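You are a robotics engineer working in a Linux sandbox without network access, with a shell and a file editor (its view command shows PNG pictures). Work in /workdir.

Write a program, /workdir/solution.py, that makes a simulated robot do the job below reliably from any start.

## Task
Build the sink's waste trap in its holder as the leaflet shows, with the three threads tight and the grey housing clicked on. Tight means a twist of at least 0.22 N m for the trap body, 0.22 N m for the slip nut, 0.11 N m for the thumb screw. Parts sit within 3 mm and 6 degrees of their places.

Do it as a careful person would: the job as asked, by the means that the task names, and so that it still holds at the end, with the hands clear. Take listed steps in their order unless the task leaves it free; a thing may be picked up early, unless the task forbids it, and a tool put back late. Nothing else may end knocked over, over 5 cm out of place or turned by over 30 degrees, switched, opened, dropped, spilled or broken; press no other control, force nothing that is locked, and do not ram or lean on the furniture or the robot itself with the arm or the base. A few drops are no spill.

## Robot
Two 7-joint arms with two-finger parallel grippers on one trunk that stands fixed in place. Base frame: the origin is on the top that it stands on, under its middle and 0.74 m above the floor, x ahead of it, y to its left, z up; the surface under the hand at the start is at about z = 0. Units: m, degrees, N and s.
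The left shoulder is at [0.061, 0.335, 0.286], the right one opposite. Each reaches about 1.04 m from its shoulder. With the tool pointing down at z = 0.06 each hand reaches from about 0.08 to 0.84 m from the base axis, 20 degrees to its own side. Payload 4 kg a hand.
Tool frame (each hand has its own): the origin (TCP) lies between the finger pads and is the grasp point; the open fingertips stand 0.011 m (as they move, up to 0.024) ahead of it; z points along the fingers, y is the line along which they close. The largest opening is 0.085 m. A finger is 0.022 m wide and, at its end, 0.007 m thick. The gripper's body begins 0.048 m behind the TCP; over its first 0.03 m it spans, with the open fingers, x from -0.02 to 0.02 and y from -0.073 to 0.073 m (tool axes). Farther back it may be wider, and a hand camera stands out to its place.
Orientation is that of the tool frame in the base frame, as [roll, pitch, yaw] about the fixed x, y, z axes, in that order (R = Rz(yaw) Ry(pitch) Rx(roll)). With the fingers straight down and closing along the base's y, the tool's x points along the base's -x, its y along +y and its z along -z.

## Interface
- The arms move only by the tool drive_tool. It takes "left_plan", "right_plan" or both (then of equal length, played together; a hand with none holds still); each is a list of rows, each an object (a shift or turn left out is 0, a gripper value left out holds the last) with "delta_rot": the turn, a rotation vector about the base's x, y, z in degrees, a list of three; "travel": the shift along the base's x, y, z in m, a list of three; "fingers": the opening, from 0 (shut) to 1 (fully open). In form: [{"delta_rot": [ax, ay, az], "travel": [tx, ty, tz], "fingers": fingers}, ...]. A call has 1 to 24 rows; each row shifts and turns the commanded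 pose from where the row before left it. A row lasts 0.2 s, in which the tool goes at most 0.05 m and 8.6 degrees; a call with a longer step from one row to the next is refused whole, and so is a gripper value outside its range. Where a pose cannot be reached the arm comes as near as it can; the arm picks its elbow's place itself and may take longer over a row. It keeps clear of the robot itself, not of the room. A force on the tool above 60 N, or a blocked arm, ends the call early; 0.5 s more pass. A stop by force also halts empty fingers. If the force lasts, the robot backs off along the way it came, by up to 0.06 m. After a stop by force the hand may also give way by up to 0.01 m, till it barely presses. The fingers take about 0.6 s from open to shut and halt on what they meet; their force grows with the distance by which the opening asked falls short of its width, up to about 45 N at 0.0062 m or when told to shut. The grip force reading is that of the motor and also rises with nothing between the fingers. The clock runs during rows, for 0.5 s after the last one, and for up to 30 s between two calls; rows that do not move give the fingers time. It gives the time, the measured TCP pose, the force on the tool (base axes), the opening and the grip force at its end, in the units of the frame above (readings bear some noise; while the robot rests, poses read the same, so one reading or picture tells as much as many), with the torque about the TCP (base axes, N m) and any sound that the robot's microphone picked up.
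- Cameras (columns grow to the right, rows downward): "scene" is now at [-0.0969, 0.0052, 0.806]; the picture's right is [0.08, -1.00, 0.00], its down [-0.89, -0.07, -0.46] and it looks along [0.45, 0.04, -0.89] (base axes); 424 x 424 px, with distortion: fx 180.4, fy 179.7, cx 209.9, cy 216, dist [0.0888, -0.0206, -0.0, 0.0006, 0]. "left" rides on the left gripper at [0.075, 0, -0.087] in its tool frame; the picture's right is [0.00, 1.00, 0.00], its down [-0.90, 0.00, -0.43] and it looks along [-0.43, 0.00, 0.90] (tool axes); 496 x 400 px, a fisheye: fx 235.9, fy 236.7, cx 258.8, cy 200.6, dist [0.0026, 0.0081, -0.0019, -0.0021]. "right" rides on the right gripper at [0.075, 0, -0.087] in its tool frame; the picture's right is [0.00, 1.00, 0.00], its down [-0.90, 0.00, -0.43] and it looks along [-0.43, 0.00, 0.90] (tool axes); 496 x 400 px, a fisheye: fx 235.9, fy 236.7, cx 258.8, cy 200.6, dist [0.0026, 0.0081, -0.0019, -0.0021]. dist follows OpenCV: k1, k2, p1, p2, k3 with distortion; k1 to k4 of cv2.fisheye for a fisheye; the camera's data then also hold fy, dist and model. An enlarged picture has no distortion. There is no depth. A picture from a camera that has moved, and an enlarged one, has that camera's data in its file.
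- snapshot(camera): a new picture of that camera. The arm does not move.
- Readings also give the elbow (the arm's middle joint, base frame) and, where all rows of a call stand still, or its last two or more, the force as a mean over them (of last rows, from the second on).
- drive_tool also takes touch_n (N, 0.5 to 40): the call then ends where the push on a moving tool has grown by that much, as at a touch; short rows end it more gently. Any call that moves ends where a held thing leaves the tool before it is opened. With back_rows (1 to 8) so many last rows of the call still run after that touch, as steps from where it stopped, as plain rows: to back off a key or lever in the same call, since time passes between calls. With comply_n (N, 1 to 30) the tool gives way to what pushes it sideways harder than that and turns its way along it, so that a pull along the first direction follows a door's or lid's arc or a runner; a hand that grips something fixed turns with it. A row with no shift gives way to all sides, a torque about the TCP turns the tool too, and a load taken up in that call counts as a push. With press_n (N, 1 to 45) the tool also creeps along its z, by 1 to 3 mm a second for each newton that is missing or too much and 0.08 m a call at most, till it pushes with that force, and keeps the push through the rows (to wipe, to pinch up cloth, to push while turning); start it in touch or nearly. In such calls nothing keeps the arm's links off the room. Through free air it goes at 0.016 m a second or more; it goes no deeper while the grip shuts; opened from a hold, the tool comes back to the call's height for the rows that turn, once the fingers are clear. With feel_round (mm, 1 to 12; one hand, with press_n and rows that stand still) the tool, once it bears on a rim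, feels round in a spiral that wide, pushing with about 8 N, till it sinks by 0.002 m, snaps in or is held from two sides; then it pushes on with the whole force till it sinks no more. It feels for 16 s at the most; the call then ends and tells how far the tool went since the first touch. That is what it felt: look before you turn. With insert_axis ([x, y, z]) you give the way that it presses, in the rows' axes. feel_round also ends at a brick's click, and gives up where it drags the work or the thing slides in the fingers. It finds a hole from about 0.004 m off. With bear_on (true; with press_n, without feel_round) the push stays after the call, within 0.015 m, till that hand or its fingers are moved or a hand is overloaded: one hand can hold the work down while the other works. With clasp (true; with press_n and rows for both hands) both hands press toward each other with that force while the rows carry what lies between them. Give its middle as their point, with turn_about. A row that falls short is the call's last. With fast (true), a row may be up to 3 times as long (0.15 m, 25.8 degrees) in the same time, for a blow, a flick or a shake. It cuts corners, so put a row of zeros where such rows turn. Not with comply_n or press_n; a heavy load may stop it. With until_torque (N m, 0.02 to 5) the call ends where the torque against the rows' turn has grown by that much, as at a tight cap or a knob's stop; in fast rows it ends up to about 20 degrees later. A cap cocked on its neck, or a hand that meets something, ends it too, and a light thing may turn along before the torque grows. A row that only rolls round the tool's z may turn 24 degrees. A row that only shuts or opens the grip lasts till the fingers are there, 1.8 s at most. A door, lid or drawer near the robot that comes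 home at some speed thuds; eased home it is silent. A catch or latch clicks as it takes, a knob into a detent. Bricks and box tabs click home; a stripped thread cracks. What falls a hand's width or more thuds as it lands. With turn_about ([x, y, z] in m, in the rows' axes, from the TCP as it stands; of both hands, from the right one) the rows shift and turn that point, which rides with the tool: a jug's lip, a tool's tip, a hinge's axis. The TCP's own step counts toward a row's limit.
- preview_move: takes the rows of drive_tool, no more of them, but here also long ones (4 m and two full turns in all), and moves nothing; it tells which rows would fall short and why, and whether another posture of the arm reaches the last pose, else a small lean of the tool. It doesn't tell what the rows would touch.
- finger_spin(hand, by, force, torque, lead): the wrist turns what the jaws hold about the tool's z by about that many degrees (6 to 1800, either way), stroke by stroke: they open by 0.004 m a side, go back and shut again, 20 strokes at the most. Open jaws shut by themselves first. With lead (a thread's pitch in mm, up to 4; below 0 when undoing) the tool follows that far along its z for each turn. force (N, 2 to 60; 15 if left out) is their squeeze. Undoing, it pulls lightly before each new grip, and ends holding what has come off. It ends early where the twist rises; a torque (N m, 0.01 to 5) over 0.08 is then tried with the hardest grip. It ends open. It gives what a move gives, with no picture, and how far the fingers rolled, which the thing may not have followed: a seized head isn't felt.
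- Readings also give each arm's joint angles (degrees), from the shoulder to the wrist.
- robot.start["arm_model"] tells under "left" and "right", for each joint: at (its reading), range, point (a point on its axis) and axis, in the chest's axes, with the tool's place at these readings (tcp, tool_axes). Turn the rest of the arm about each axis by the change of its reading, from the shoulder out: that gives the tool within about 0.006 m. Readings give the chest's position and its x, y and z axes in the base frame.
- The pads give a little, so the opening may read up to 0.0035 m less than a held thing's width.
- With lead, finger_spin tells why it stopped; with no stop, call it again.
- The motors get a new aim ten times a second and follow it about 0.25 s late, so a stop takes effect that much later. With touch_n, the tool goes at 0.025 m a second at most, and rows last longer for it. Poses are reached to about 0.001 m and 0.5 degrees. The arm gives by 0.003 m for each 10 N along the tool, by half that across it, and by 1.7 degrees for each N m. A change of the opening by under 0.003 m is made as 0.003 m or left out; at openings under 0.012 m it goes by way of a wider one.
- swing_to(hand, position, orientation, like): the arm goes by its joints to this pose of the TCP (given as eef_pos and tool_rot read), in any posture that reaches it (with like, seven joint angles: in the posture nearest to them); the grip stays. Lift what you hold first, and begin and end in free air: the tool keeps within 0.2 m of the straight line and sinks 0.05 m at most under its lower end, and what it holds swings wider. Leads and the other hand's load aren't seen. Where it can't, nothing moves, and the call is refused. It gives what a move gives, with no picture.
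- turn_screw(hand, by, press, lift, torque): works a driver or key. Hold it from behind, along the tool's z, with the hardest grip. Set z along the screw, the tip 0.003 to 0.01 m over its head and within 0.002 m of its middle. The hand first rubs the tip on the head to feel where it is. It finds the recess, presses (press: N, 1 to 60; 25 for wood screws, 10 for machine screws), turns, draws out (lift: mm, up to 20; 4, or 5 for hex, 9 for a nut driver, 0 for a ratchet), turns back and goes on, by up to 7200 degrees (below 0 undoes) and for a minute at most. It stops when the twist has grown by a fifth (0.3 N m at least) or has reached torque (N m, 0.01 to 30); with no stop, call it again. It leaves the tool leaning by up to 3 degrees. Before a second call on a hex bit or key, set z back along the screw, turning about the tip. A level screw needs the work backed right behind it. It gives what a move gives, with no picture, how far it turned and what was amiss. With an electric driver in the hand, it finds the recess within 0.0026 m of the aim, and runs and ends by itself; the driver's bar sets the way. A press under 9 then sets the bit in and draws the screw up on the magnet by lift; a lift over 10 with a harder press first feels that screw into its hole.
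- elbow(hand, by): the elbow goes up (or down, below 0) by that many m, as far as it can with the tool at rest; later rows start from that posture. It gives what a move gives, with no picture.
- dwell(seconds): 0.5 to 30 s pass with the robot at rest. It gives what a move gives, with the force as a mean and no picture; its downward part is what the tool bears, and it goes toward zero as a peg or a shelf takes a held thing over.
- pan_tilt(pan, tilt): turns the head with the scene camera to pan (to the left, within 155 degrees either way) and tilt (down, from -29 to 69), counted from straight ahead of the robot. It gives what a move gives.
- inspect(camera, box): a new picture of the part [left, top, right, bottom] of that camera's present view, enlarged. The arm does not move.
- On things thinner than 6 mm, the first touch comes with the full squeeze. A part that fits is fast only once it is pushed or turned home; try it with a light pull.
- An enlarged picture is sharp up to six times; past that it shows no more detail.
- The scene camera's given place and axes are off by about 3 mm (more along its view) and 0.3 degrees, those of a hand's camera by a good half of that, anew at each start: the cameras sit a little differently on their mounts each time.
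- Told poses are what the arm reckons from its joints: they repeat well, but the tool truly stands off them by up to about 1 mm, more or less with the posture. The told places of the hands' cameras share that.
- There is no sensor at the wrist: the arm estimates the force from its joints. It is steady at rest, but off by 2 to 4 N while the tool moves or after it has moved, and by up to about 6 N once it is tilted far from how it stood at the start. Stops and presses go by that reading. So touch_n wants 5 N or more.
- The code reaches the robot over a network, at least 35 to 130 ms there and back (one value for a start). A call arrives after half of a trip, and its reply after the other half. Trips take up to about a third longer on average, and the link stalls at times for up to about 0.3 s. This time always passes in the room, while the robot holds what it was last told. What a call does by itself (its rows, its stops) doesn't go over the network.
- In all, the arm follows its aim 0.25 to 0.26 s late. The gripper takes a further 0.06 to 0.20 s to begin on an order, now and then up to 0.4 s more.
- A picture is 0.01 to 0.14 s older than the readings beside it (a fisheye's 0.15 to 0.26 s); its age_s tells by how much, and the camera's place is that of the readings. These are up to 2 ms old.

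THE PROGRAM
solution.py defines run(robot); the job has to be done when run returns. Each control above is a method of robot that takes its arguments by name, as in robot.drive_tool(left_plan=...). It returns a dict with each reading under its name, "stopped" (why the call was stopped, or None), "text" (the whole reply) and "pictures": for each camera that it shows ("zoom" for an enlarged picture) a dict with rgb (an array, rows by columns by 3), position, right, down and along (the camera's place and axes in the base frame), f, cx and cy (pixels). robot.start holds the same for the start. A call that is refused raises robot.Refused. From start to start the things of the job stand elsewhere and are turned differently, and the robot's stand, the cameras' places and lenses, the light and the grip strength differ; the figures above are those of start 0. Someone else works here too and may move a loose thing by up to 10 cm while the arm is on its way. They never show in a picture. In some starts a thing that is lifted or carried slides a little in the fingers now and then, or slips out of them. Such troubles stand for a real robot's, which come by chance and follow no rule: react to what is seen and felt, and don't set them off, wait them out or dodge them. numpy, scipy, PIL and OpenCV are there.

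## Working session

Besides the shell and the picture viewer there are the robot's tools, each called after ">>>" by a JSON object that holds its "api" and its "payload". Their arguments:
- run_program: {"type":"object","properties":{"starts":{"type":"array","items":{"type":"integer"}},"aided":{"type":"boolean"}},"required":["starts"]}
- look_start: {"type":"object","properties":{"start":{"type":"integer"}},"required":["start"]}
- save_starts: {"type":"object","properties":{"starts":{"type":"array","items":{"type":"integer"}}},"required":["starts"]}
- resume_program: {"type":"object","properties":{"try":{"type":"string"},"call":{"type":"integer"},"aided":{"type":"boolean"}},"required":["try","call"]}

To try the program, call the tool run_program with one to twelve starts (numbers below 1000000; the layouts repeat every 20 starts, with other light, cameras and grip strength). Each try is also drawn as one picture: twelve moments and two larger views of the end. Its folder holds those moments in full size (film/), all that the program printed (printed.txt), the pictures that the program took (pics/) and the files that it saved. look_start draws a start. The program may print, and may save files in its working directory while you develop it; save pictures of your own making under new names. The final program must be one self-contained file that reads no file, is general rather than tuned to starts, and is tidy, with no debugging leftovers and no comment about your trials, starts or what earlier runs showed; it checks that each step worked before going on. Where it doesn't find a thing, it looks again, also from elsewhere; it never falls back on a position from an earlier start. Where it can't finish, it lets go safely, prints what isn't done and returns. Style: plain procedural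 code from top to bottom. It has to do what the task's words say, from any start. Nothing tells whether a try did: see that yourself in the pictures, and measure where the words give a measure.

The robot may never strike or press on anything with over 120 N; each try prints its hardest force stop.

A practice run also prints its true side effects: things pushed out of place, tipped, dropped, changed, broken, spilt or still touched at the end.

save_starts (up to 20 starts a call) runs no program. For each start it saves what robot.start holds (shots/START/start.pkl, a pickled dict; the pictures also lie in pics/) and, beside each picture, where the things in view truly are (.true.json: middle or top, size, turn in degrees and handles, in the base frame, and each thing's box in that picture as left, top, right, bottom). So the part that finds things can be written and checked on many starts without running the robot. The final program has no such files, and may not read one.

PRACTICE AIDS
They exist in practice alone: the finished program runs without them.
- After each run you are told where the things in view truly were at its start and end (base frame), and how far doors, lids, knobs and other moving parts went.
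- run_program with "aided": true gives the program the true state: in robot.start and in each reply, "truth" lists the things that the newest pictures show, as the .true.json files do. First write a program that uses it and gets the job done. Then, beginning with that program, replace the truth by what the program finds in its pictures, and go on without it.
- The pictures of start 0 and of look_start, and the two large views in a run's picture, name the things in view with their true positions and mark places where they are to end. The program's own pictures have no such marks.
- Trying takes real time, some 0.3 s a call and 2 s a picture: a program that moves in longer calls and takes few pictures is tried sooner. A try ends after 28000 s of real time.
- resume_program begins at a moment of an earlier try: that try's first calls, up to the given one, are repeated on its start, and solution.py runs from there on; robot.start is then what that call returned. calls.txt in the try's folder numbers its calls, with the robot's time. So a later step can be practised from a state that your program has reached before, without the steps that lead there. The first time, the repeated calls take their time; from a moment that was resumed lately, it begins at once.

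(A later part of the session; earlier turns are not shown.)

```bash
cd /workdir/dev; cat p1*.py p2*.py
```

```text
"""Builds the waste trap in its holder, in the order of the leaflet.

Every part is a solid of revolution whose edges are fitted to the pictures: first in the
head camera, then from straight above in a hand camera, and again while it is held.
Lengths are in m and angles in degrees; the parts' profiles are in mm.
"""
import warnings
from contextlib import suppress

import cv2
import numpy as np
from scipy import ndimage
from scipy.spatial.transform import Rotation

HANDS = ('left', 'right')
SIDE = {'left': 1, 'right': -1}
X, Y, Z = np.eye(3)
MM = 0.001

job = {}
warnings.filterwarnings('ignore', message='Gimbal lock')


class Setback(Exception):
    """A move or a step did not come off."""


# ---------------------------------------------------------------- poses

def first(option):
    return option[0]


def turn(axis, degrees=1.0):
    return Rotation.from_rotvec(np.asarray(axis, float) * degrees, degrees=True).as_matrix()


def unit(v):
    return v / (np.linalg.norm(v, axis=-1, keepdims=True) + 1e-12)


def norm(v):
    return float(np.linalg.norm(v))


def wrap(angle, period=360.0):
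    return (angle + period / 2) % period - period / 2


def heading(v):
    return float(np.degrees(np.arctan2(v[1], v[0])))


def angle_between(a, b):
    return float(np.degrees(np.arccos(np.clip(unit(a) @ unit(b), -1, 1))))


def frame(position=(0, 0, 0), axes=np.eye(3)):
    pose = np.eye(4)
    pose[:3, :3], pose[:3, 3] = axes, position
    return pose


def apply(pose, points):
    return np.asarray(points) @ pose[:3, :3].T + pose[:3, 3]


def shifted(pose, shift):
    return frame(pose[:3, 3] + shift, pose[:3, :3])


def inverse(pose):
    return frame(-pose[:3, :3].T @ pose[:3, 3], pose[:3, :3].T)


def aligning(a, b):
    """The smallest turn that takes direction a to direction b."""
    return turn(unit(np.cross(a, b)), angle_between(a, b))


def downward(yaw, pitch=0.0):
    """Tool axes with the fingers down, leaning by pitch to the camera's side."""
    return turn(Z, yaw) @ turn(Y, -pitch) @ np.diag([-1.0, 1.0, -1.0])


# ---------------------------------------------------------------- the robot's body

UPPER_ARM, FOREARM, WRIST = 0.4208, 0.3143, 0.3096
JOINT_LIMITS = np.array([168, 120, 168, 143, 168, 112, 166])
CAMERA_MOUNT = np.array([0.075, 0.0, -0.087])


def shoulder(hand):
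    return np.array([0.06, 0.33 * SIDE[hand], 0.2857])


def joint_signs(hand):
    s = SIDE[hand]
    return np.array([-s, 1, s, 1, s, 1, s])


def about_z(degrees):
    c, s = np.cos(np.radians(degrees)), np.sin(np.radians(degrees))
    return np.array([[c, -s, 0], [s, c, 0], [0, 0, 1]])


def about_y(degrees):
    c, s = np.cos(np.radians(degrees)), np.sin(np.radians(degrees))
    return np.array([[c, 0, s], [0, 1, 0], [-s, 0, c]])


def forward(hand, joints):
    """Elbow, wrist and tool pose at these joint angles."""
    a = joints * joint_signs(hand)
    upper = about_z(a[0]) @ about_y(a[1]) @ about_z(a[2])
    lower = upper @ about_y(a[3])
    axes = lower @ about_z(a[4]) @ about_y(a[5]) @ about_z(a[6] + 180)
    elbow = shoulder(hand) + UPPER_ARM * upper[:, 2]
    wrist = elbow + FOREARM * lower[:, 2]
    return elbow, wrist, frame(wrist + WRIST * axes[:, 2], axes)


def ball_joint(axes):
    """Both sets of z-y-z angles that give these axes."""
    sweep = heading(axes[:, 2])
    bend = angle_between(axes[:, 2], Z)
    roll = heading((about_y(-bend) @ about_z(-sweep) @ axes)[:, 0])
    return np.array([sweep, bend, roll]), wrap(np.array([sweep + 180, -bend, roll + 180]))


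def solve_arm(hand, pose, swivel=0.0, near=None):
    """Joint angles for a tool pose, the elbow swivelled from straight up; None if out of reach."""
    reach = pose[:3, 3] - WRIST * pose[:3, 2] - shoulder(hand)
    cosine = (reach @ reach - UPPER_ARM ** 2 - FOREARM ** 2) / (2 * UPPER_ARM * FOREARM)
    if not -1 < cosine < 0.96:
        return None
    bend = np.degrees(np.arccos(cosine))
    lead = heading([UPPER_ARM + FOREARM * cosine, FOREARM * np.sqrt(1 - cosine ** 2)])
    upper = about_z(heading(reach)) @ about_y(angle_between(reach, Z) - lead)
    if swivel:
        upper = turn(unit(reach), swivel) @ upper
    rest = (upper @ about_y(bend)).T @ pose[:3, :3] @ about_z(180)
    near = np.zeros(7) if near is None else near
    options = [np.r_[a, bend, ball_joint(rest)[0]] * joint_signs(hand) for a in ball_joint(upper)]
    options = [q for q in options if (np.abs(q) < JOINT_LIMITS).all()]
    weights = np.array([0.5, 1, 2, 1, 2, 1, 0.5])
    return min(options, key=lambda q: weights @ np.abs(q - near), default=None)


def tip_reach(width):
    """How far the fingertips stand ahead of the TCP at this opening."""
    return 0.011 + 0.93 * (np.sqrt(0.05715 ** 2 - (width / 2 - 0.005) ** 2) - 0.043)


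def gripper_balls(width):
    """The gripper with its cameras as balls (x, y, z, radius) in the tool's frame."""
    tip, half = tip_reach(width), width / 2
    balls = [(0, 0, -z, 0.039) for z in (0.125, 0.15, 0.175)]
    balls += [(0, y, -z, 0.021) for y in (-0.02, 0, 0.02) for z in (0.071, 0.09)]
    balls += [(0.082, 0, -0.099, 0.019), (0.055, 0, -0.112, 0.010)]
    balls += [(-0.040, y, -z, 0.016) for y in (-0.007, 0.007) for z in (0.094, 0.11)]
    balls += [(0.062, y, -0.15, 0.021) for y in (-0.028, 0, 0.028)]
    for s in (-1, 1):
        for x in (-0.0075, 0, 0.0075):
            balls += [(x, s * (half + 0.004), tip - 0.004, 0.004)]
        for x in (-0.0045, 0.0045):
            balls += [(x, s * (half + 0.007), tip - z, 0.007) for z in (0.013, 0.023, 0.033)]
        knuckle = np.array([0, s * (half + 0.021), tip - 0.052, 0.013])
        hinge = np.array([0, s * 0.058, -0.068 - 0.2 * width, 0.013])
        balls += [knuckle + (hinge - knuckle) * k for k in (0, 0.33, 0.67, 1)]
        balls += [(0, s * (half + 0.006), tip - 0.048, 0.010)]
    return np.array(balls, float)


def placed(pose, balls):
    return np.c_[apply(pose, balls[:, :3]), balls[:, 3]]


def rod(a, b, radius):
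    count = int(norm(np.subtract(b, a)) / (0.7 * radius)) + 2
    return np.c_[np.linspace(a, b, count), np.full(count, radius)]


def arm_balls(hand, joints):
    elbow, wrist, tool = forward(hand, joints)
    start = shoulder(hand) + 0.3 * (elbow - shoulder(hand))
    return np.vstack([rod(start, elbow, 0.062), rod(elbow, wrist, 0.055),
                      rod(wrist, apply(tool, [0, 0, -0.2]), 0.045)])


def fixed_posts():
    """The arms' bases and the head's pole as upright cylinders (x, y, radius, bottom, top)."""
    posts = [(0.06, y, 0.048, 0, 0.34) for y in (0.33, -0.33)]
    posts += [(0, 0, 0.052, 0, 0.046), (0, 0, 0.04, 0, 0.15)]
    posts += [(0.061, y, 0.015, 0.089, 0.108) for y in (-0.016, 0, 0.016)]
    posts += [(x, 0, 0.031, 0.089, 0.108) for x in (0.04, -0.05, -0.09)]
    posts += [(0.025 - 0.2 * z, 0, 0.036, z - 0.05, z + 0.05) for z in np.arange(0.16, 0.7, 0.1)]
    return np.array(posts + [(-0.11, 0, 0.07, 0.7, 0.92)])


def gap_to_posts(balls, posts):
    low, high = balls[:, :3].min(0) - 0.1, balls[:, :3].max(0) + 0.1
    reach = posts[:, 2:3]
    posts = posts[((posts[:, :2] + reach > low[:2]) & (posts[:, :2] - reach < high[:2])).all(1) & (posts[:, 4] > low[2])]
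    if not len(posts):
        return 0.04
    side = np.hypot(balls[:, :1] - posts[:, 0], balls[:, 1:2] - posts[:, 1]) - posts[:, 2]
    over = np.maximum(balls[:, 2:3] - posts[:, 4], posts[:, 3] - balls[:, 2:3])
    apart = np.hypot(np.maximum(side, 0), np.maximum(over, 0)) + np.minimum(np.maximum(side, over), 0)
    return float((apart - balls[:, 3:4]).min())


def gap_to_balls(a, b):
    return float((np.linalg.norm(a[:, None, :3] - b[:, :3], axis=2) - a[:, 3:4] - b[:, 3]).min())


def other(hand):
    return HANDS[hand == 'left']


def body_balls(hand):
    """One arm with its gripper as it stands."""
    return np.vstack([arm_balls(hand, joints_of(hand)),
                      placed(tool_of(hand), gripper_balls(width_of(hand)))])


def arm_gap(hand, joints, tool_balls, posts, idle):
    """The room that a posture leaves to the things, the table, the idle arm and its own upper arm."""
    arm = arm_balls(hand, joints)
    elbow, _, tool = forward(hand, joints)
    ends = placed(tool, tool_balls)
    own = SIDE[hand] * posts[:, 1] == 0.33
    bulky = np.vstack([arm, ends[tool_balls[:, 2] < -0.06]])
    return min(gap_to_posts(ends, posts), gap_to_posts(arm, posts[~own]) - 0.005,
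               gap_to_posts(arm[len(arm) // 2:], posts[own]) - 0.005,
               gap_to_balls(bulky, idle) - 0.02, (bulky[:, 2] - bulky[:, 3]).min(),
               gap_to_balls(ends, rod(shoulder(hand), elbow, 0.06)) - 0.005)


# ---------------------------------------------------------------- readings and moves

def act(name, **arguments):
    try:
        reply = getattr(job['robot'], name)(**arguments)
    except job['robot'].Refused as reason:
        raise Setback(f'{name} was refused: {reason}')
    job['now'] = {**job['now'], **reply}
    return reply


def tool_of(hand):
    now = job['now']
    axes = Rotation.from_euler('xyz', now[hand + '_tool_rot'], degrees=True).as_matrix()
    return frame(now[hand + '_eef_pos'], axes)


def joints_of(hand):
    return np.array(job['now'][hand + '_joint angles'], float)


def width_of(hand):
    return job['now'][hand + '_gripper_width']


def force_on(hand):
    return np.array(job['now'][hand + '_wrist_force'])


def drive(hand, rows, **options):
    return act('drive_tool', **{hand + '_plan': rows}, **options)


def move(hand, pose, step=0.03, rest=0, **options):
    """Goes to a pose in a straight line; gives the reason if it was stopped."""
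    now = tool_of(hand)
    shift = pose[:3, 3] - now[:3, 3]
    twist = Rotation.from_matrix(pose[:3, :3] @ now[:3, :3].T).as_rotvec(degrees=True)
    count = int(max(norm(shift) / step, norm(twist) / 7)) + 1
    rows = [{'travel': (shift / count).tolist(), 'delta_rot': (twist / count).tolist()}] * count
    rows += [{'travel': [0, 0, 0]}] * rest
    for k in range(0, len(rows), 24):
        stopped = drive(hand, rows[k:k + 24], **options)['stopped']
        if stopped:
            return stopped
    return None


def settle(hand, pose, within=0.35 * MM, step=0.02):
    """Goes to a pose in free air and corrects until the reading agrees."""
    free = force_on(hand)
    for _ in range(5):
        now = tool_of(hand)
        error = pose[:3, 3] - now[:3, 3]
        if norm(error * [1, 1, 0.5]) < within and norm(pose[:3, :3] - now[:3, :3]) < 0.01:
            return
        aim = shifted(pose, -0.3 * error) if norm(error) < 1.5 * MM else pose
        stopped = move(hand, aim, step, rest=3)
        if stopped:
            raise Setback(f'the hand was stopped: {stopped}')
        if norm(force_on(hand) - free) > 7 and norm(force_on(hand)) > norm(free):
            break
    if norm(pose[:3, 3] - tool_of(hand)[:3, 3]) > 3 * MM:
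        raise Setback('the hand did not get to its place')


def set_fingers(hand, width):
    drive(hand, [{'fingers': float(np.clip(width / 0.085, 0, 1))}])


def swing(hand, joints, pose=None):
    """Goes to a posture by the joints; gives whether the robot took the order."""
    pose = forward(hand, joints)[2] if pose is None else pose
    angles = Rotation.from_matrix(pose[:3, :3]).as_euler('xyz', degrees=True)
    try:
        reply = act('swing_to', hand=hand, position=pose[:3, 3].tolist(),
                    orientation=angles.tolist(), like=joints.tolist())
    except Setback:
        return False
    if reply['stopped']:
        raise Setback(f"the arm was stopped: {reply['stopped']}")
    return True

# ---------------------------------------------------------------- pictures

def view_of(picture, camera):
    """A picture with its camera's pose, corrected by what is known of the mount."""
    told = frame(picture['position'], np.array([picture[k] for k in ('right', 'down', 'along')], float).T)
    told[:3, :3] = Rotation.from_matrix(told[:3, :3]).as_matrix()
    return {'told': told, 'pose': told @ job['mount'][camera], 'camera': camera,
            'f': np.array([picture['f'], picture.get('fy', picture['f'])], float),
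            'middle': np.array([picture['cx'], picture['cy']], float),
            'model': picture.get('model'), 'dist': picture.get('dist'),
            'rgb': np.asarray(picture['rgb'], np.float32), 'boxes': ()}


def project(view, points):
    local = (points - view['pose'][:3, 3]) @ view['pose'][:3, :3]
    flat, depth, k = local[..., :2], local[..., 2:], view['dist']
    if view['model'] == 'fisheye':
        spread = np.linalg.norm(flat, axis=-1, keepdims=True) + 1e-12
        a = np.arctan2(spread, depth)
        flat = flat / spread * a * (1 + k[0] * a ** 2 + k[1] * a ** 4 + k[2] * a ** 6 + k[3] * a ** 8)
    else:
        flat = flat / np.maximum(depth, 1e-3)
        if k is not None:
            r2 = np.minimum((flat ** 2).sum(-1, keepdims=True), 3.0)
            flat = flat * (1 + k[0] * r2 + k[1] * r2 ** 2)
    return view['middle'] + view['f'] * flat


def in_picture(view, pixels, margin=2):
    height, width = view['rgb'].shape[:2]
    return ((pixels >= margin) & (pixels < (width - 1 - margin, height - 1 - margin))).all(-1)


def sample(image, pixels):
    flat = pixels.reshape(-1, 2).astype(np.float32)
    padded = np.resize(flat, (len(flat) // 1000 + 1, 1000, 2))
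    values = cv2.remap(image, padded, None, cv2.INTER_LINEAR, borderMode=cv2.BORDER_REPLICATE)
    return values.reshape(-1, *image.shape[2:])[:len(flat)].reshape(*pixels.shape[:-1], *image.shape[2:])


def pixels_per_mm(view, point):
    return view['f'][0] * MM / max(0.02, (point - view['pose'][:3, 3]) @ view['pose'][:3, 2])


def snapshot(camera):
    return view_of(act('snapshot', camera=camera)['pictures'][camera], camera)


def enlarge(camera, points, wide=None):
    """An enlarged picture that holds these points."""
    if wide is None:
        wide = job['lens'][camera]
        wide = dict(wide, pose=tool_of(camera) @ wide['on_tool'] @ job['mount'][camera])
    pixels = project(wide, np.asarray(points))
    size = np.array(wide['rgb'].shape[1::-1])
    half = min(max(np.ptp(pixels, axis=0).max() / 2, size[0] / 12), size.min() / 2 - 1)
    middle = np.clip((pixels.min(0) + pixels.max(0)) / 2, half, size - 1 - half)
    box = [int(round(v)) for v in (*(middle - half), *(middle + half))]
    return view_of(act('inspect', camera=camera, box=box)['pictures']['zoom'], camera)


def around(point, radius):
    return np.asarray(point) + radius * np.vstack([np.eye(3), -np.eye(3)])


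# ---------------------------------------------------------------- edges of the parts

def solid(profile, faint=(), pose=np.eye(4)):
    """A solid of revolution from its (radius, height) corners, counter-clockwise, in mm."""
    corners = np.array(profile, float)
    cells = np.zeros((int(corners[:, 1].max() * 5) + 4, int(corners[:, 0].max() * 5) + 4), np.uint8)
    cv2.fillPoly(cells, [np.round(corners * 5).astype(np.int32)], 1, offset=(0, 1))
    cells = cv2.erode(cells, cv2.getStructuringElement(cv2.MORPH_CROSS, (5, 5)))
    rims = [c * MM for i, c in enumerate(corners) if i not in faint and c[0] > 0]
    return {'corners': corners * MM, 'cells': cells.astype(bool), 'rims': rims, 'pose': pose}


def within_solid(body, points):
    column = (np.hypot(points[..., 0], points[..., 1]) * 5000 + 0.5).astype(int)
    row = (points[..., 2] * 5000 + 1.5).astype(int)
    rows, columns = body['cells'].shape
    return body['cells'][np.clip(row, 0, rows - 1), np.minimum(column, columns - 1)]


def ring_points(radius, height, count):
    a = np.arange(count) * 2 * np.pi / count
    return (np.c_[radius * np.cos(a), radius * np.sin(a), np.full(count, height)],
            np.c_[-np.sin(a), np.cos(a), np.zeros(count)])


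def line_points(a, b, spacing):
    count = int(norm(b - a) / spacing) + 1
    share = (np.arange(count)[:, None] + 0.5) / count
    return a + share * (b - a), np.tile(unit(b - a), (count, 1))


def solid_edges(body, eye, spacing):
    """Points and directions along a solid's rims and along its outline as seen from eye."""
    rims, heights = body['rims'], body['corners'][:, 1]
    if heights.max() < 7 * MM and abs(unit(eye)[2]) < 0.35:
        # A ring that is seen edge-on shows the rims of its faces.
        rims = body['corners'][[heights.argmin(), heights.argmax()]]
    edges = [ring_points(r, z, int(2 * np.pi * r / spacing) + 6) for r, z in rims]
    for (r0, z0), (r1, z1) in zip(body['corners'], np.roll(body['corners'], -1, 0)):
        if z1 - z0 < 2 * MM or min(r0, r1) == 0:
            continue
        cosine = (r0 + (r0 - r1) / (z1 - z0) * (z0 - eye[2])) / (norm(eye[:2]) + 1e-9)
        if abs(cosine) < 0.95:
            for side in (-1, 1):
                out = about_z(heading(eye) + side * np.degrees(np.arccos(cosine)))[:, 0]
                edges.append(line_points(r0 * out + z0 * Z, r1 * out + z1 * Z, spacing / 1.5))
    return edges


def finger_boxes(hand):
    """The fingers as boxes (pose, half sizes) that hide things from the cameras."""
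    tool, half = tool_of(hand), width_of(hand) / 2
    tip = tip_reach(2 * half)
    boxes = [((0, s * (half + 0.007), tip - 0.022), (0.0112, 0.0072, 0.02)) for s in (-1, 1)]
    boxes += [((0, s * (half + 0.014), tip - 0.06), (0.014, 0.015, 0.018)) for s in (-1, 1)]
    boxes += [((0, 0, -0.07), (0.022, 0.05, 0.022))]
    return [(tool @ frame(middle), np.array(size)) for middle, size in boxes]


def within_things(points, things):
    inside = np.zeros(points.shape[:-1], bool)
    for name, pose in things:
        for body in SOLIDS[name]:
            inside |= within_solid(body, apply(inverse(pose @ body['pose']), points))
    return inside


def unhidden(points, eye, things, boxes):
    """Which points can be seen from eye past these (name, pose) things and boxes."""
    steps = np.r_[0.6:6:0.6, 6:110:1.5] * MM
    seen = ~within_things(points[:, None] + unit(eye - points)[:, None] * steps[:, None], things).any(1)
    for pose, size in boxes:
        start, end = apply(inverse(pose), points), apply(inverse(pose), eye)
        way = end - start + 1e-9
        near, far = (-size - start) / way, (size - start) / way
        enter, leave = np.minimum(near, far).max(1), np.maximum(near, far).min(1)
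        seen &= ~((enter < leave) & (leave > 0) & (enter < 1))
    return seen


def visible_edges(view, name, pose, others=(), spacing=1.5 * MM):
    """The part's edges that the view shows, as points and directions in the part's frame."""
    eye = view['pose'][:3, 3]
    points, ways = [], []
    for body in SOLIDS[name]:
        for p, w in solid_edges(body, apply(inverse(pose @ body['pose']), eye), spacing):
            points.append(apply(body['pose'], p))
            ways.append(w @ body['pose'][:3, :3].T)
    for a, b in STRAIGHT_EDGES.get(name, ()):
        p, w = line_points(a, b, spacing)
        points.append(p)
        ways.append(w)
    points, ways = np.vstack(points), np.vstack(ways)
    world = apply(pose, points)
    seen = in_picture(view, project(view, world))
    seen[seen] = unhidden(world[seen], eye, [(name, pose), *others], view['boxes'])
    return points[seen], ways[seen]


def edge_normals(view, pose, points, ways):
    pixels = project(view, apply(pose, points))
    along = unit(project(view, apply(pose, points + 0.1 * MM * ways)) - pixels)
    return pixels, np.c_[-along[:, 1], along[:, 0]]


def gradients(view, blur):
    """Products of the picture's colour gradients, in units of their usual size."""
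    blur = round(max(blur, 0.8) * 3) / 3
    if blur not in view:
        image = cv2.GaussianBlur(np.sqrt(view['rgb'] + 8), (0, 0), blur)
        gx, gy = cv2.Scharr(image, cv2.CV_32F, 1, 0), cv2.Scharr(image, cv2.CV_32F, 0, 1)
        products = np.dstack([(gx * gx).sum(2), (gx * gy).sum(2), (gy * gy).sum(2)])
        usual = np.percentile(products[::3, ::3, 0] + products[::3, ::3, 2], 40)
        view[blur] = products / np.float32(usual + (0.35 / blur) ** 2)
    return view[blur]


def edge_strength(products, pixels, normals):
    """How much more the picture changes across the given edges than along them."""
    xx, xy, yy = np.moveaxis(sample(products, pixels), -1, 0)
    nx, ny = normals[..., 0], normals[..., 1]
    across = np.maximum(xx * nx * nx + 2 * xy * nx * ny + yy * ny * ny, 0)
    return np.maximum(np.sqrt(across) - 1.5 * np.sqrt(np.maximum(xx + yy - across, 0)), 0)


def edge_match(view, name, pose, shifts, blur, others=(), spacing=3 * MM):
    """How well the part's edges match the picture at each of these shifts, from 0 to 1."""
    points, ways = visible_edges(view, name, pose, others, spacing)
    if len(points) < 12:
        return np.zeros(len(shifts))
    normals = edge_normals(view, pose, points, ways)[1]
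    products = gradients(view, blur * pixels_per_mm(view, pose[:3, 3]))
    pixels = project(view, apply(pose, points) + shifts[:, None])
    strength = edge_strength(products, pixels, normals) * in_picture(view, pixels)
    return (strength / (strength + 5)).mean(1)


def best_shift(views, name, pose, shifts, others):
    scores = sum(edge_match(view, name, pose, shifts, 0.8, others) for view in views)
    return float(scores.max()), shifted(pose, shifts[scores.argmax()])


def lattice(across, along, reach, step):
    """Shifts along two directions, up to reach."""
    a, b = np.meshgrid(*[np.arange(-int(reach / step), int(reach / step) + 1) * step] * 2)
    inside = np.hypot(a, b) <= reach * 1.05
    return a[inside][:, None] * across + b[inside][:, None] * along


def edge_peaks(view, pixels, normals, span, scale):
    """Along each normal, the offsets in pixels at which the picture has an edge, with weights."""
    offsets = np.arange(-span, span + 0.1, 0.5)
    along = np.c_[normals[:, 1], -normals[:, 0]]
    products = gradients(view, 0.12 * scale)
    lines = pixels[:, None] + offsets[:, None] * normals[:, None]
    strength = np.mean([edge_strength(products, lines + s * scale * along[:, None], normals[:, None])
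                        for s in (-0.4, 0, 0.4)], 0) * in_picture(view, lines)
    before, here, after = strength[:, :-2], strength[:, 1:-1], strength[:, 2:]
    peak = (here > before) & (here >= after) & (here > 1.2)
    exact = offsets[1:-1] + 0.25 * (after - before) / np.maximum(2 * here - before - after, 1e-6)
    weights = peak * here ** 2 / (here ** 2 + 25)
    best = np.argsort(-weights, axis=1)[:, :8]
    return np.take_along_axis(exact * peak, best, 1), np.take_along_axis(weights, best, 1)


def nudged(pose, change, pivot):
    """A pose shifted by change[:3] and turned by change[3:] about pivot."""
    axes = turn(change[3:])
    return frame(pivot + axes @ (pose[:3, 3] - pivot) + change[:3], axes @ pose[:3, :3])


def solve_edges(rates, offsets, weights, widths):
    """The change of the unknowns that lays the edges on the peaks, from wide to narrow."""
    change, stiffness = np.zeros(rates.shape[1]), 0.5 * np.eye(rates.shape[1])
    for width in np.repeat(widths.T, 6, 0):
        miss = offsets - (rates @ change)[:, None]
        share = weights * np.exp(-0.5 * (miss / width[..., None]) ** 2)
        total = share.sum(1) + 1e-9
        trust = total / (total + 0.1) / width ** 2
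        aim = (share * offsets).sum(1) / total
        change = np.linalg.solve(rates.T @ (rates * trust[:, None]) + stiffness, rates.T @ (trust * aim))
    return change, total / (total + 0.1)


def edge_terms(view, pose, edges, freedoms, pivot, width):
    """For each edge point: how the freedoms move it, the picture's edges near it, and how far to heed them."""
    scale = pixels_per_mm(view, pivot)
    pixels, normals = edge_normals(view, pose, *edges)
    rates = np.array([((project(view, apply(nudged(pose, 0.1 * f, pivot), edges[0])) - pixels) * normals).sum(1) * 10
                      for f in freedoms]).T
    offsets, weights = edge_peaks(view, pixels, normals, max(3.0, (2.5 * width + 0.5) * scale), scale)
    widths = np.maximum(np.geomspace(width, max(width / 2.5, 0.18), 4) * scale, 0.6)
    return rates, offsets, weights, np.tile(widths, (len(pixels), 1))


def refine(views, name, pose, freedoms, others=(), slack=1.0):
    """Fits the pose to the edges along the given freedoms; gives the share that matched and the pose."""
    quality = 0.0
    for width in (slack, slack / 2.5, 0.25):
        edges = [visible_edges(view, name, pose, others) for view in views]
        if min(len(points) for points, _ in edges) < 20:
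            return 0.0, pose
        pivot = apply(pose, edges[0][0].mean(0) * Z)
        terms = [edge_terms(view, pose, seen, freedoms, pivot, width) for view, seen in zip(views, edges)]
        change, matched = solve_edges(*map(np.vstack, zip(*terms)))
        pose, quality = nudged(pose, change @ np.array(freedoms), pivot), float(matched.mean())
    return quality, pose


def slides(*directions):
    return [np.r_[d * MM, 0, 0, 0] for d in directions]


def tilts(*axes):
    return [np.r_[0, 0, 0, a * 2.0] for a in axes]
```

```bash
cd /workdir/dev; cat p3.py p4.py
```

```text
# ---------------------------------------------------------------- the parts

def polygon_edges(corners):
    corners = np.array(corners, float) * MM
    return list(zip(corners, np.roll(corners, -1, 0)))


OUTLET = frame([0, 0, 0.0375], turn(Y, 90))
SOLIDS = {
    'holder': [solid([(22, 12), (30, 12), (30, 23), (22, 23)], faint=(0, 1, 3)),
               solid([(22, 10), (60, 10), (60, 11), (22, 11)], faint=(0, 1, 2, 3))],
    'block': [solid([(3.5, 20.5), (25, 20.5), (25, 21.5), (3.5, 22)], faint=(0, 1, 2))],
    'cup': [solid([(0, 0), (18, 0), (18, 11.5), (23.5, 11.5), (27, 17), (28.3, 24), (28.4, 45.1), (24.5, 45.3),
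                   (24.8, 60.5), (23.7, 62), (22.1, 62), (21.4, 61.1), (21.4, 16.7), (0, 16.7)],
                  faint=(1, 2, 3, 4, 5, 12))],
    'seal': [solid([(25.8, 0), (27.7, 0), (28.55, 1.1), (28.5, 2.8), (27.7, 3.9), (25.8, 3.9), (24.9, 2.8),
                    (25, 0.8)], faint=(0, 1, 4, 5))],
    'tube': [solid([(12.9, 0), (15.9, 0), (15.95, 59.2), (15.2, 60), (13.7, 60), (12.9, 59.2)])],
    'body': [solid([(25.4, 0), (28.2, 0.6), (28.4, 55), (20, 62), (20.2, 81.9), (16.4, 82), (16.4, 58), (25, 52)],
                   faint=(6, 7)),
             solid([(12.5, 27), (15.5, 27), (15.5, 61), (12.5, 61)], faint=(0, 1), pose=OUTLET)],
    'pipe': [solid([(12.9, 0), (16.05, 0.8), (16.05, 78), (16.05, 95), (15.2, 96), (13.7, 96), (12.9, 95.2)])],
    'washer': [solid([(16.45, 0.7), (20.05, 1), (19.95, 5.2), (19.2, 6.1), (17.2, 6.1), (16.3, 5.2)],
                     faint=(3, 4))],
    'nut': [solid([(20.6, 0.3), (25.1, 1.2), (24.9, 21.7), (23.15, 24.2), (17.2, 24.2), (16.35, 23.2),
                   (16.4, 20.3), (20.4, 20.3)], faint=(7,))],
    'housing': [solid([(16.6, 0), (19.75, 0.3), (19.8, 20.4), (28.9, 34.5), (28.9, 42.4), (23, 42.5), (22.9, 45),
                       (22.1, 46), (20.6, 46), (19.8, 45.1), (19.8, 34), (12.7, 21)], faint=(2, 10, 11)),
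                solid([(3.3, 22), (6.95, 22), (6.95, 35.5), (6.2, 36.5), (4.1, 36.5), (3.3, 35.5)],
                      faint=(0, 1))],
    'gasket': [solid([(23.45, 0.6), (29.05, 0.9), (28.95, 3.7), (28.2, 4.6), (24.15, 4.6), (23.3, 3.7)],
                     faint=(3, 4))],
    'strainer': [solid([(3.5, 0), (17.5, 0), (19.5, 9), (29.35, 9), (29.4, 11.3), (28.65, 12.1), (19.2, 12.1),
                        (15, 3), (3.5, 3)], faint=(0, 2))],
    'screw': [solid([(0, 0), (2, 0), (3, 1.3), (2.9, 16), (6.5, 16.5), (6.4, 26), (10, 27.8), (10.1, 40.1),
                     (9.15, 41), (0, 41)])],
}
STRAIGHT_EDGES = {
    'holder': polygon_edges([about_z(30 + 60 * k) @ [21.4, 0, 23] for k in range(6)]),
    'block': polygon_edges([(-18, -18, 22), (18, -18, 22), (18, 18, 22), (-18, 18, 22)]),
}
# Edges that tell the ends of a lying tube apart: its two upper lugs, or the rim of the pipe's grey band.
LUG = ((16, 22), (20.7, 37), (24, 37), (24, 40.3), (16, 40.3))
END_MARKS = {
    'tube': [edge for yaw in (135, -135) for side in (-1.5, 1.5)
             for edge in polygon_edges([about_z(yaw) @ [r, side, z] for r, z in LUG])],
    'pipe': polygon_edges([about_z(yaw) @ [16.05, 0, 78] for yaw in range(130, 231, 10)])[:-1],
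}
FOOTPRINTS = {
    'holder': MM * np.array([(0, 0, 30, 23), (0, 0, 43, 12), (0, 56, 15, 8), (0, -56, 15, 8)]
                            + [(x, y, 17, 12) for x in (-29, 29) for y in (-29, 29)]),
    'block': MM * np.array([(x, y, 11, 22) for x in (-9, 9) for y in (-9, 9)]),
}

ORDER = ('cup', 'seal', 'tube', 'body', 'pipe', 'washer', 'nut', 'housing', 'gasket', 'strainer', 'screw')
RINGS = ('seal', 'washer', 'gasket')

RAIL = 0.009
SLANTS = {'tube': (87,), 'housing': (75,), 'screw': (90, 75), 'strainer': ()}
YAWS = {'holder': range(-20, 40, 10), 'block': range(-30, 60, 15), 'body': range(0, 360, 20)}

# Tones against the table's (brightness, redness, yellowness), and how far they may stray.
SHADES = {'white': ((0.35, -0.14, -0.22), (0.3, 0.07, 0.1)), 'grey': ((-0.3, -0.18, -0.3), (0.3, 0.08, 0.12)),
          'steel': ((0.2, -0.16, -0.28), (0.5, 0.08, 0.12)), 'black': ((-1.0, -0.06, -0.18), (0.35, 0.1, 0.15)),
          'red': ((-0.45, 0.65, -0.12), (0.35, 0.22, 0.15)), 'blue': ((-0.35, -0.5, -0.76), (0.35, 0.16, 0.22)),
          'brown': ((-0.25, 0.12, 0.03), (0.3, 0.05, 0.08))}
COLOURS = {'holder': 'grey', 'block': 'brown', 'cup': 'white', 'seal': 'black', 'tube': 'grey', 'body': 'white',
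           'pipe': 'white', 'washer': 'red', 'nut': 'white', 'housing': 'grey', 'gasket': 'blue',
           'strainer': 'steel', 'screw': 'steel'}
LEAST_SHARE = {'seal': 0.07, 'washer': 0.07, 'gasket': 0.07, 'body': 0.35, 'screw': 0.12, 'pipe': 0.08, 'cup': 0.1}
USUAL_MATCH = {'holder': 0.48, 'block': 0.38, 'cup': 0.5, 'seal': 0.6, 'tube': 0.4, 'body': 0.55, 'pipe': 0.46,
               'washer': 0.5, 'nut': 0.6, 'housing': 0.42, 'gasket': 0.6, 'strainer': 0.6, 'screw': 0.3}

# Where the fingers take a part, in mm: its diameter there, the height of the fingertips in a grip
# from above, the height of a leaning grip, and the shoulder that such a grip must clear.
GRIPS = {'cup': (56.5, 20, 34, 0), 'tube': (32, 43.5, 53, 42.5), 'body': (40.3, 63.5, 72, 62.5),
         'pipe': (32, 58, 70, 0), 'nut': (50, 4, 13, 0), 'housing': (57.8, 24, 39, 0),
         'strainer': (58.8, 2.5, 10.5, 0), 'screw': (20.2, 26, 35, 0)}


def radius_of(name):
    return SOLIDS[name][0]['corners'][:, 0].max()


def height_of(name):
    return SOLIDS[name][0]['corners'][:, 1].max()


def middle_of(name, pose):
    return apply(pose, height_of(name) / 2 * Z)


def rim_points(name, pose):
    rims = [apply(body['pose'], ring_points(r, z, 24)[0]) for body in SOLIDS[name] for r, z in body['corners']]
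    return apply(pose, np.vstack(rims))


def outer_sides(body):
    """The rising sides of a solid's profile, as (radius, bottom, top)."""
    ends = zip(body['corners'], np.roll(body['corners'], -1, 0))
    return [(max(r0, r1), z0, z1) for (r0, z0), (r1, z1) in ends if z1 - z0 > 0.9 * MM]


def solid_balls(body, pose):
    balls = []
    for radius, bottom, top in outer_sides(body):
        size = min(radius, 5 * MM)
        inset = min(size, (top - bottom) / 2)
        for z in np.linspace(bottom + inset, top - inset, int((top - bottom) / 0.013) + 1):
            rim = ring_points(radius - size, z, int(radius / (2.2 * MM)) + 1)[0]
            balls.append(np.c_[apply(pose @ body['pose'], rim), np.full(len(rim), size)])
    return np.vstack(balls)


def part_balls(name, pose):
    """A part as balls (x, y, z, radius) under its skin."""
    return np.vstack([solid_balls(body, pose) for body in SOLIDS[name]])


def part_posts(name, pose):
    """A part as upright cylinders (x, y, radius, bottom, top)."""
    if name in FOOTPRINTS:
        return np.array([(*apply(pose, [x, y, 0])[:2], radius, 0, top) for x, y, radius, top in FOOTPRINTS[name]])
    posts = []
    for body in SOLIDS[name]:
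        place = pose @ body['pose']
        if abs(place[2, 2]) > 0.98:
            for radius, bottom, top in outer_sides(body):
                ends = apply(place, [bottom * Z, top * Z])
                posts.append((*ends.mean(0)[:2], radius, *np.sort(ends[:, 2])))
        else:
            posts += [(x, y, radius, z - radius, z + radius) for x, y, z, radius in solid_balls(body, pose)]
    return np.array(posts)


# ---------------------------------------------------------------- planning

PARKED = np.array([-75.0, 10, 0, 95, 0, 75, 0])
ROOMY = 0.025
APPROACH = 0.075
SCREW_IN_BLOCK = 0.006


def obstacles(*without):
    parts = [part_posts(name, pose) for name, pose in job['poses'].items() if name not in without]
    return np.vstack([fixed_posts(), job['clutter'], job['rail'], *parts])


def parked_balls(hand):
    return np.vstack([arm_balls(hand, PARKED), placed(forward(hand, PARKED)[2], gripper_balls(0.085)[:3])])


def posture(hand, poses, balls, posts, near=None):
    """The room along these neighbouring tool poses and the joints at the first, in the best posture."""
    best = -1.0, None
    idle = body_balls(other(hand)) if job['steadying'] == other(hand) else parked_balls(other(hand))
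    for swivel in (0, 25, -25, 50, -50):
        chain = [solve_arm(hand, poses[0], swivel, near)]
        for pose in poses[1:]:
            chain.append(None if chain[-1] is None else solve_arm(hand, pose, swivel, chain[-1]))
        if chain[-1] is None or np.abs(np.diff(chain, axis=0)).max(initial=0) > 50:
            continue
        room = min(ROOMY, *[arm_gap(hand, joints, balls, posts, idle) for joints in chain])
        spare = min((JOINT_LIMITS - np.abs(chain)).min(), 15)
        score = room * (1 - abs(swivel) / 150) * (0.5 + spare / 30) if room > 0 else room
        if score > best[0]:
            best = score, chain[0]
        if score > ROOMY * 0.8:
            break
    return best


def way_room(hand, start, end, balls, posts, idle):
    """The least room on a swing from one posture to another; near its ends less is needed."""
    count = int(np.abs(end - start).max() / 4) + 3
    room = ROOMY
    for share in np.linspace(0, 1, count):
        joints = start + share * (end - start)
        ends = placed(forward(hand, joints)[2], balls)
        gap = min(arm_gap(hand, joints, balls, posts, idle), (ends[:, 2] - ends[:, 3]).min())
        room = min(room, gap + max(0, 0.02 - 0.002 * np.abs(end - start).max() * min(share, 1 - share)))
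        if room < 0:
            break
    return room


def raised(hand, joints, balls, posts):
    """Postures above this one, with the tool as it is or else pointing down."""
    tool = forward(hand, joints)[2]
    level = aligning(tool[:3, 2], -Z) @ tool[:3, :3]
    out = unit((tool[:3, 3] - shoulder(hand)) * [1, 1, 0])
    for height in (0.14, 0.22, 0.32, 0.42):
        place = tool[:3, 3] + max(height - tool[2, 3], 0.03) * Z
        for pose in (frame(place, tool[:3, :3]), frame(place, level), frame(place + 0.08 * out, level)):
            room, higher = posture(hand, [pose], balls, posts, joints)
            if room > 0 and np.abs(higher - joints).max() < 70:
                yield higher
                break


def detours(goal):
    """No posture on the way at first, then one with the hand held high, then others like it."""
    high = np.array([0.0, 5, 0, 75, 0, 85, goal[6]])
    yield []
    yield [high]
    for _ in range(16):
        yield [np.clip(high + job['chance'].uniform(-1, 1, 7) * [70, 15, 0, 25, 60, 25, 90], -160, 160)]


def whim():
    """A small random bonus for a choice, which grows with each setback so that another one gets its turn."""
    return job['setbacks'] * 2 * MM * job['chance'].random()


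def find_way(hand, goal, balls, posts):
    """Postures that lead to the goal with room to spare, over as low a way as will do."""
    start, idle = joints_of(hand), body_balls(other(hand))[::2]
    firsts, lasts = [[end, *raised(hand, end, balls, posts)] for end in (start, goal)]
    rooms, best = {}, (-1.0, None)
    for count, middle in enumerate(detours(goal)):
        if count > 1 and best[0] > 0.008:
            break
        for i, k in sorted(np.ndindex(len(firsts), len(lasts)), key=lambda pair: (max(pair), sum(pair))):
            way = [start, *[firsts[i]] * (i > 0), *middle, *[lasts[k]] * (k > 0), goal]
            room = ROOMY
            for a, b in zip(way, way[1:]):
                key = a.tobytes(), b.tobytes()
                if key not in rooms:
                    rooms[key] = way_room(hand, a, b, balls, posts, idle)
                room = min(room, rooms[key])
                if room <= best[0]:
                    break
            if room >= 0.02:
                return way[1:]
            best = max(best, (room, way[1:]), key=first)
    if best[0] < 0.003:
        raise Setback('there is no clear way for the arm')
    return best[1]


def swing_along(hand, goal, pose=None):
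    """Swings in pieces that are short enough for the tool to follow the way that was checked."""
    start = joints_of(hand)
    places = np.array([forward(hand, joints)[2][:3, 3] for joints in np.linspace(start, goal, 9)])
    bulge = np.linalg.norm(places - np.linspace(places[0], places[-1], 9), axis=1).max()
    if bulge < 0.12 and places[:, 2].min() > places[[0, -1], 2].min() - 0.025 and swing(hand, goal, pose):
        return
    if np.abs(goal - start).max() > 12:
        swing_along(hand, (start + goal) / 2)
        swing_along(hand, goal, pose)
    elif move(hand, forward(hand, goal)[2] if pose is None else pose):
        raise Setback('the arm was stopped on its way')


def tool_balls(hand):
    """The gripper and what it holds, in the tool's frame."""
    grip = job['load'].get(hand)
    return np.vstack([gripper_balls(width_of(hand))] + ([part_balls(grip['name'], grip['held'])] if grip else []))


def travel(hand, joints, pose=None):
    if joints is not PARKED and not job['steadying']:
        park(other(hand))
    way = find_way(hand, joints, tool_balls(hand), obstacles())
    for stop in way[:-1]:
        swing_along(hand, stop)
    swing_along(hand, joints, pose)
    if joints is not PARKED:
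        drive(hand, [{}] * 3)


def park(hand):
    if norm(tool_of(hand)[:3, 3] - forward(hand, PARKED)[2][:3, 3]) > 0.02:
        travel(hand, PARKED)


def attitude_of(pose):
    """Whether a part stands (0), lies (90) or is upside down (180)."""
    return 90 * round(angle_between(pose[:3, 2], Z) / 90)


def opening_for(width):
    return width + (11 * MM if width < 0.01 else 18 * MM)


def pinch(point, width, axes, beyond=8 * MM):
    """The tool's pose with its fingertips that far beyond a point, but clear of the table."""
    tool = frame(point + (beyond - tip_reach(width)) * axes[:, 2], axes)
    lowest = apply(tool, tip_reach(width) * Z)[2] - 11 * MM * abs(axes[2, 0])
    return shifted(tool, max(0, 2 * MM - lowest) * Z)


def wall_point(name, pose, axes):
    """The underside of a ring's wall on the side of the tool's y."""
    out = unit(axes[:, 1] - (axes[:, 1] @ pose[:3, 2]) * pose[:3, 2])
    return pose[:3, 3] + SOLIDS[name][0]['corners'][:, 0].mean() * out


def high_side(name, pose):
    """The greatest height of a part's lower rim."""
    return pose[2, 3] + radius_of(name) * norm(pose[:2, 2])


def ring_grips(name, pose, pitch):
    """The pinches on a ring's wall, each as deep as what lies under it allows; on the trap, only at its high side."""
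    wall, posts = np.ptp(SOLIDS[name][0]['corners'][:, 0]), obstacles(name)
    for axes in (downward(yaw, pitch) for yaw in range(0, 360, 15)):
        point = wall_point(name, pose, axes)
        under = (np.hypot(*(posts[:, :2] - point[:2]).T) < posts[:, 2] + 8 * MM) & (posts[:, 4] < point[2] + 3 * MM)
        depth = np.clip(point[2] - posts[under, 4].max(initial=0), 0, 3.5 * MM) + 0.7 * MM
        tips = point + (8 * MM * abs(axes[2, 0]) - depth) * Z
        if not in_trap(name) or point[2] > high_side(name, pose) - 1.5 * MM:
            yield frame(tips - tip_reach(wall) * axes[:, 2], axes), wall


def edge_grips(name, pose, pitch):
    """The pinches from above on a ring that stands on its edge."""
    axis = pose[:3, 2]
    top = middle_of(name, pose) + (radius_of(name) - 2 * MM) * unit(Z - axis[2] * axis)
    for side in (90, -90):
        yield pinch(top, height_of(name), downward(heading(axis) + side, pitch), 6 * MM), height_of(name)


def grips_on(name, pose, pitch):
    """The grips on a part with the tool leaning by pitch, as (tool pose, width)."""
    if name in RINGS:
        yield from (edge_grips if attitude_of(pose) == 90 else ring_grips)(name, pose, pitch)
        return
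    width, deep, height, ledge = np.array(GRIPS[name]) * MM
    axis, lying = pose[:3, 2], attitude_of(pose) == 90
    for yaw in heading(axis) + np.array([0, 180]) if lying else range(0, 360, 15):
        axes = downward(yaw, pitch)
        along = axis @ axes
        if abs(along[1]) > 0.1:
            continue
        if along[2] < -0.99:
            yield pinch(apply(pose, deep * Z), width, axes, 0), width
        elif along[2] < 0.25 or not lying:
            clear = ledge + 11 * MM * abs(along[0]) + 8 * MM * max(0, -along[2])
            yield pinch(apply(pose, max(height, clear) * Z), width, axes), width
        if lying and abs(pitch) <= 25 and name == 'body':
            yield pinch(apply(pose @ OUTLET, 0.049 * Z), 0.031, downward(yaw + 90, pitch)), 0.031
            if along[2] > -0.05:
                yield pinch(apply(pose, 0.006 * Z), 0.057, axes), 0.057
        elif lying and abs(pitch) <= 25 and height_of(name) < 0.065:
            yield pinch(middle_of(name, pose), height_of(name), downward(yaw + 90, pitch)), height_of(name)


def backed(tool, by=APPROACH):
    """The pose from which the hand comes in: back along the fingers, and mostly up."""
    return shifted(tool, by * unit(Z - tool[:3, 2]))


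def well_backed(name, pose, tool):
    """Whether a ring is pinched where the rail or the table backs it, so that it cannot be squeezed out downward."""
    point = wall_point(name, pose, tool[:3, :3])
    return point[2] < 2 * MM or bool((np.linalg.norm(job['rail'][:, :2] - point[:2], axis=1) < 9 * MM).any())


def grip_options(name, pose, pitches, around_it, hands=HANDS, wanted=lambda held: True):
    """The grips that can be reached, the best first; pitches are listed from the most welcome on."""
    options = []
    for rank, pitch in enumerate(pitches):
        for tool, width in [*grips_on(name, pose, pitch), *(grips_on(name, pose, -pitch) if pitch else ())]:
            posts, bonus = around_it, -0.005 * rank
            if name in RINGS:
                posts = posts[posts[:, 4] > wall_point(name, pose, tool[:3, :3])[2] + 3 * MM]
                bonus += 0.008 * well_backed(name, pose, tool)
            balls, held = gripper_balls(opening_for(width)), inverse(tool) @ pose
            way_in = [backed(tool), backed(tool, APPROACH / 2), tool]
            lifted = np.vstack([part_balls(name, way @ held) for way in way_in[:2]])
            gap = min(gap_to_posts(placed(tool, balls), posts), gap_to_posts(lifted, fixed_posts()))
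            for hand in hands if wanted(held) and gap >= 0 else ():
                room, joints = posture(hand, way_in, balls, posts, joints_of(hand))
                stretch = norm((pose[:3, 3] - shoulder(hand))[:2])
                if room > 1.5 * MM:
                    merit = min(room, 0.018) + 0.1 * room + bonus + whim()
                    merit -= 0.01 * abs(stretch - 0.35) + 1e-5 * abs(joints[6] - 90)
                    options.append({'name': name, 'hand': hand, 'held': held, 'width': width, 'joints': joints,
                                    'room': room, 'merit': merit})
        if any(option['room'] > 0.015 for option in options):
            break
    return sorted(options, key=lambda option: -option['merit'])


def lean_of(held):
    """The angle between a held part's axis and the way back along the tool."""
    return angle_between(held[:3, 2], -Z)


def direct_grips(name, pose, posts, hands=HANDS):
    """The grips with which a part can go into the trap."""
    return [] if attitude_of(pose) else grip_options(name, pose, (0, 15), posts, hands)


def righting_grips(name, pose, posts):
    """The grips with which a part can be stood upright."""
    pitches = (45, 35, 25, 55) if attitude_of(pose) else (0, 15, 30, 45, 60)
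    return grip_options(name, pose, pitches, posts, wanted=lambda held: lean_of(held) < 70)


def shifting_grips(name, pose, posts):
    """The grips with which a part can only be laid down elsewhere."""
    pitches = {0: (), 90: (0, 12, 25), 180: (45, 55)}[attitude_of(pose)]
    return grip_options(name, pose, pitches, posts)


def site_posts():
    """The room that the finished trap needs, with the circle that its outlet sweeps."""
    x, y, _ = job['poses']['holder'][:3, 3]
    return np.array([(x, y, 0.03, 0, 0.225), (x, y, 0.066, 0.082, 0.122)])


def free_spots(near, posts):
    """Places in front of the robot where a part could be put down, the best first."""
    spots = np.array([(x, y, 0.0) for x in np.arange(0.17, 0.5, 0.02) for y in np.arange(-0.35, 0.56, 0.02)])
    posts = posts[posts[:, 0] < 0.62]
    room = (np.hypot(spots[:, :1] - posts[:, 0], spots[:, 1:2] - posts[:, 1]) - posts[:, 2]).min(1)
    merit = np.minimum(room, 0.09) - 0.05 * np.linalg.norm(spots - near, axis=1) + [3 * whim() for _ in spots]
    chosen = []
    for k in np.argsort(-merit):
        if room[k] > 0.04 and all(norm(spots[k] - spot) > 0.07 for spot in chosen):
            chosen.append(spots[k])
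    return chosen[:8]


def put_down_option(grip, targets, posts, rise=0.04, enough=0.8 * ROOMY):
    """The roomiest of these poses for a part that is held this way, as (room, pose, joints above it)."""
    hand, opened = grip['hand'], gripper_balls(opening_for(grip['width']))
    balls = np.vstack([opened, part_balls(grip['name'], grip['held'])])
    best = -1.0, None, None
    for target in targets:
        tool = target @ inverse(grip['held'])
        if tool[2, 2] > -0.3 or gap_to_posts(placed(tool, balls), posts) <= best[0]:
            continue
        room, joints = posture(hand, [shifted(tool, rise * Z), tool], balls, posts, joints_of(hand))
        room = min(room, posture(hand, [tool, backed(tool)], opened, posts)[0])
        if room > best[0]:
            best = room, target, joints
        if room > enough:
            break
    return best


def on_table(name, axes, spot):
    """The pose in which a part that is turned this way touches the table at a spot."""
    pose = frame(spot - height_of(name) / 2 * axes[:, 2], axes)
    return shifted(pose, -rim_points(name, pose)[:, 2].min() * Z)


def plan_put_down(grip, near):
    """Where a held part can be put: upright if the grip allows, the screw in its block, or else as it goes."""
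    name, lean, back = grip['name'], lean_of(grip['held']), unit(-grip['held'][2, :3] * [1, 1, 0])
    attitude = 0 if lean < 74 else 90 if lean < 115 else 75 if lean < 155 else 180
    if name in RINGS and abs(grip['held'][1, 2]) > 0.6:
        # A ring that is held by its faces is set down aslant, so that it tips over.
        attitude = 50
    turned = [about_z(yaw) @ turn(np.cross(back, Z), attitude) for yaw in range(0, 360, 30)]
    if name == 'screw' and attitude == 0:
        hole = job['poses']['block'][:3, 3] + SCREW_IN_BLOCK * Z
        return put_down_option(grip, [frame(hole, a) for a in turned], obstacles(name, 'block'), 0.05)
    posts = np.vstack([obstacles(name), site_posts()])
    targets = (on_table(name, axes, spot) for spot in free_spots(near, posts) for axes in turned)
    if attitude == 90:
        targets = (target for target in targets if easy_to_right(name, target, posts))
    return put_down_option(grip, targets, posts)


def easy_to_right(name, pose, posts):
    grips = [grip for grip in righting_grips(name, pose, posts) if grip['room'] > 0.012]
    return any(plan_put_down(grip, pose[:3, 3])[0] > 0.01 for grip in from_both_sides(grips, 1))


def from_both_sides(grips, count):
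    """The best grips with the camera toward the part's top, and the best with it toward its foot."""
    sides = [[grip for grip in grips if (grip['held'][0, 2] > 0) == side][:count] for side in (True, False)]
    return sorted(sum(sides, []), key=lambda grip: -grip['merit'])


def plan_regrip(name, posts):
    """The grip by which a part is best brought nearer to standing free; None if there is none."""
    pose, best = job['poses'][name], (2 * MM, None)
    for grips in (righting_grips, shifting_grips):
        for grip in from_both_sides(grips(name, pose, posts), 4):
            if grip['room'] > best[0] + 3 * MM * bool(best[1]):
                room = min(grip['room'], plan_put_down(grip, pose[:3, 3])[0])
                best = max(best, (room, dict(grip, room=room)), key=first)
        if best[0] > 6 * MM:
            break
    return best[1]


def ease_of(name, posts):
    """The room that the best way of taking a part has among these obstacles."""
    grips = direct_grips(name, job['poses'][name], posts)[:1] or [plan_regrip(name, posts)]
    return grips[0]['room'] if grips[0] else 0.0


def shut_in(name):
    """Whether the growing trap would hit a loose part or keep the hands from it."""
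    pose, earlier = job['poses'][name], ORDER[:ORDER.index(name) + 1]
    if name in RINGS or norm((pose[:3, 3] - job['poses']['holder'][:3, 3])[:2]) > 0.22:
        return False
    if gap_to_posts(part_balls(name, pose), site_posts()) < 6 * MM:
        return True
    later = ease_of(name, np.vstack([obstacles(*earlier), site_posts()]))
    return later < 6 * MM and ease_of(name, obstacles(name)) > later + MM
```

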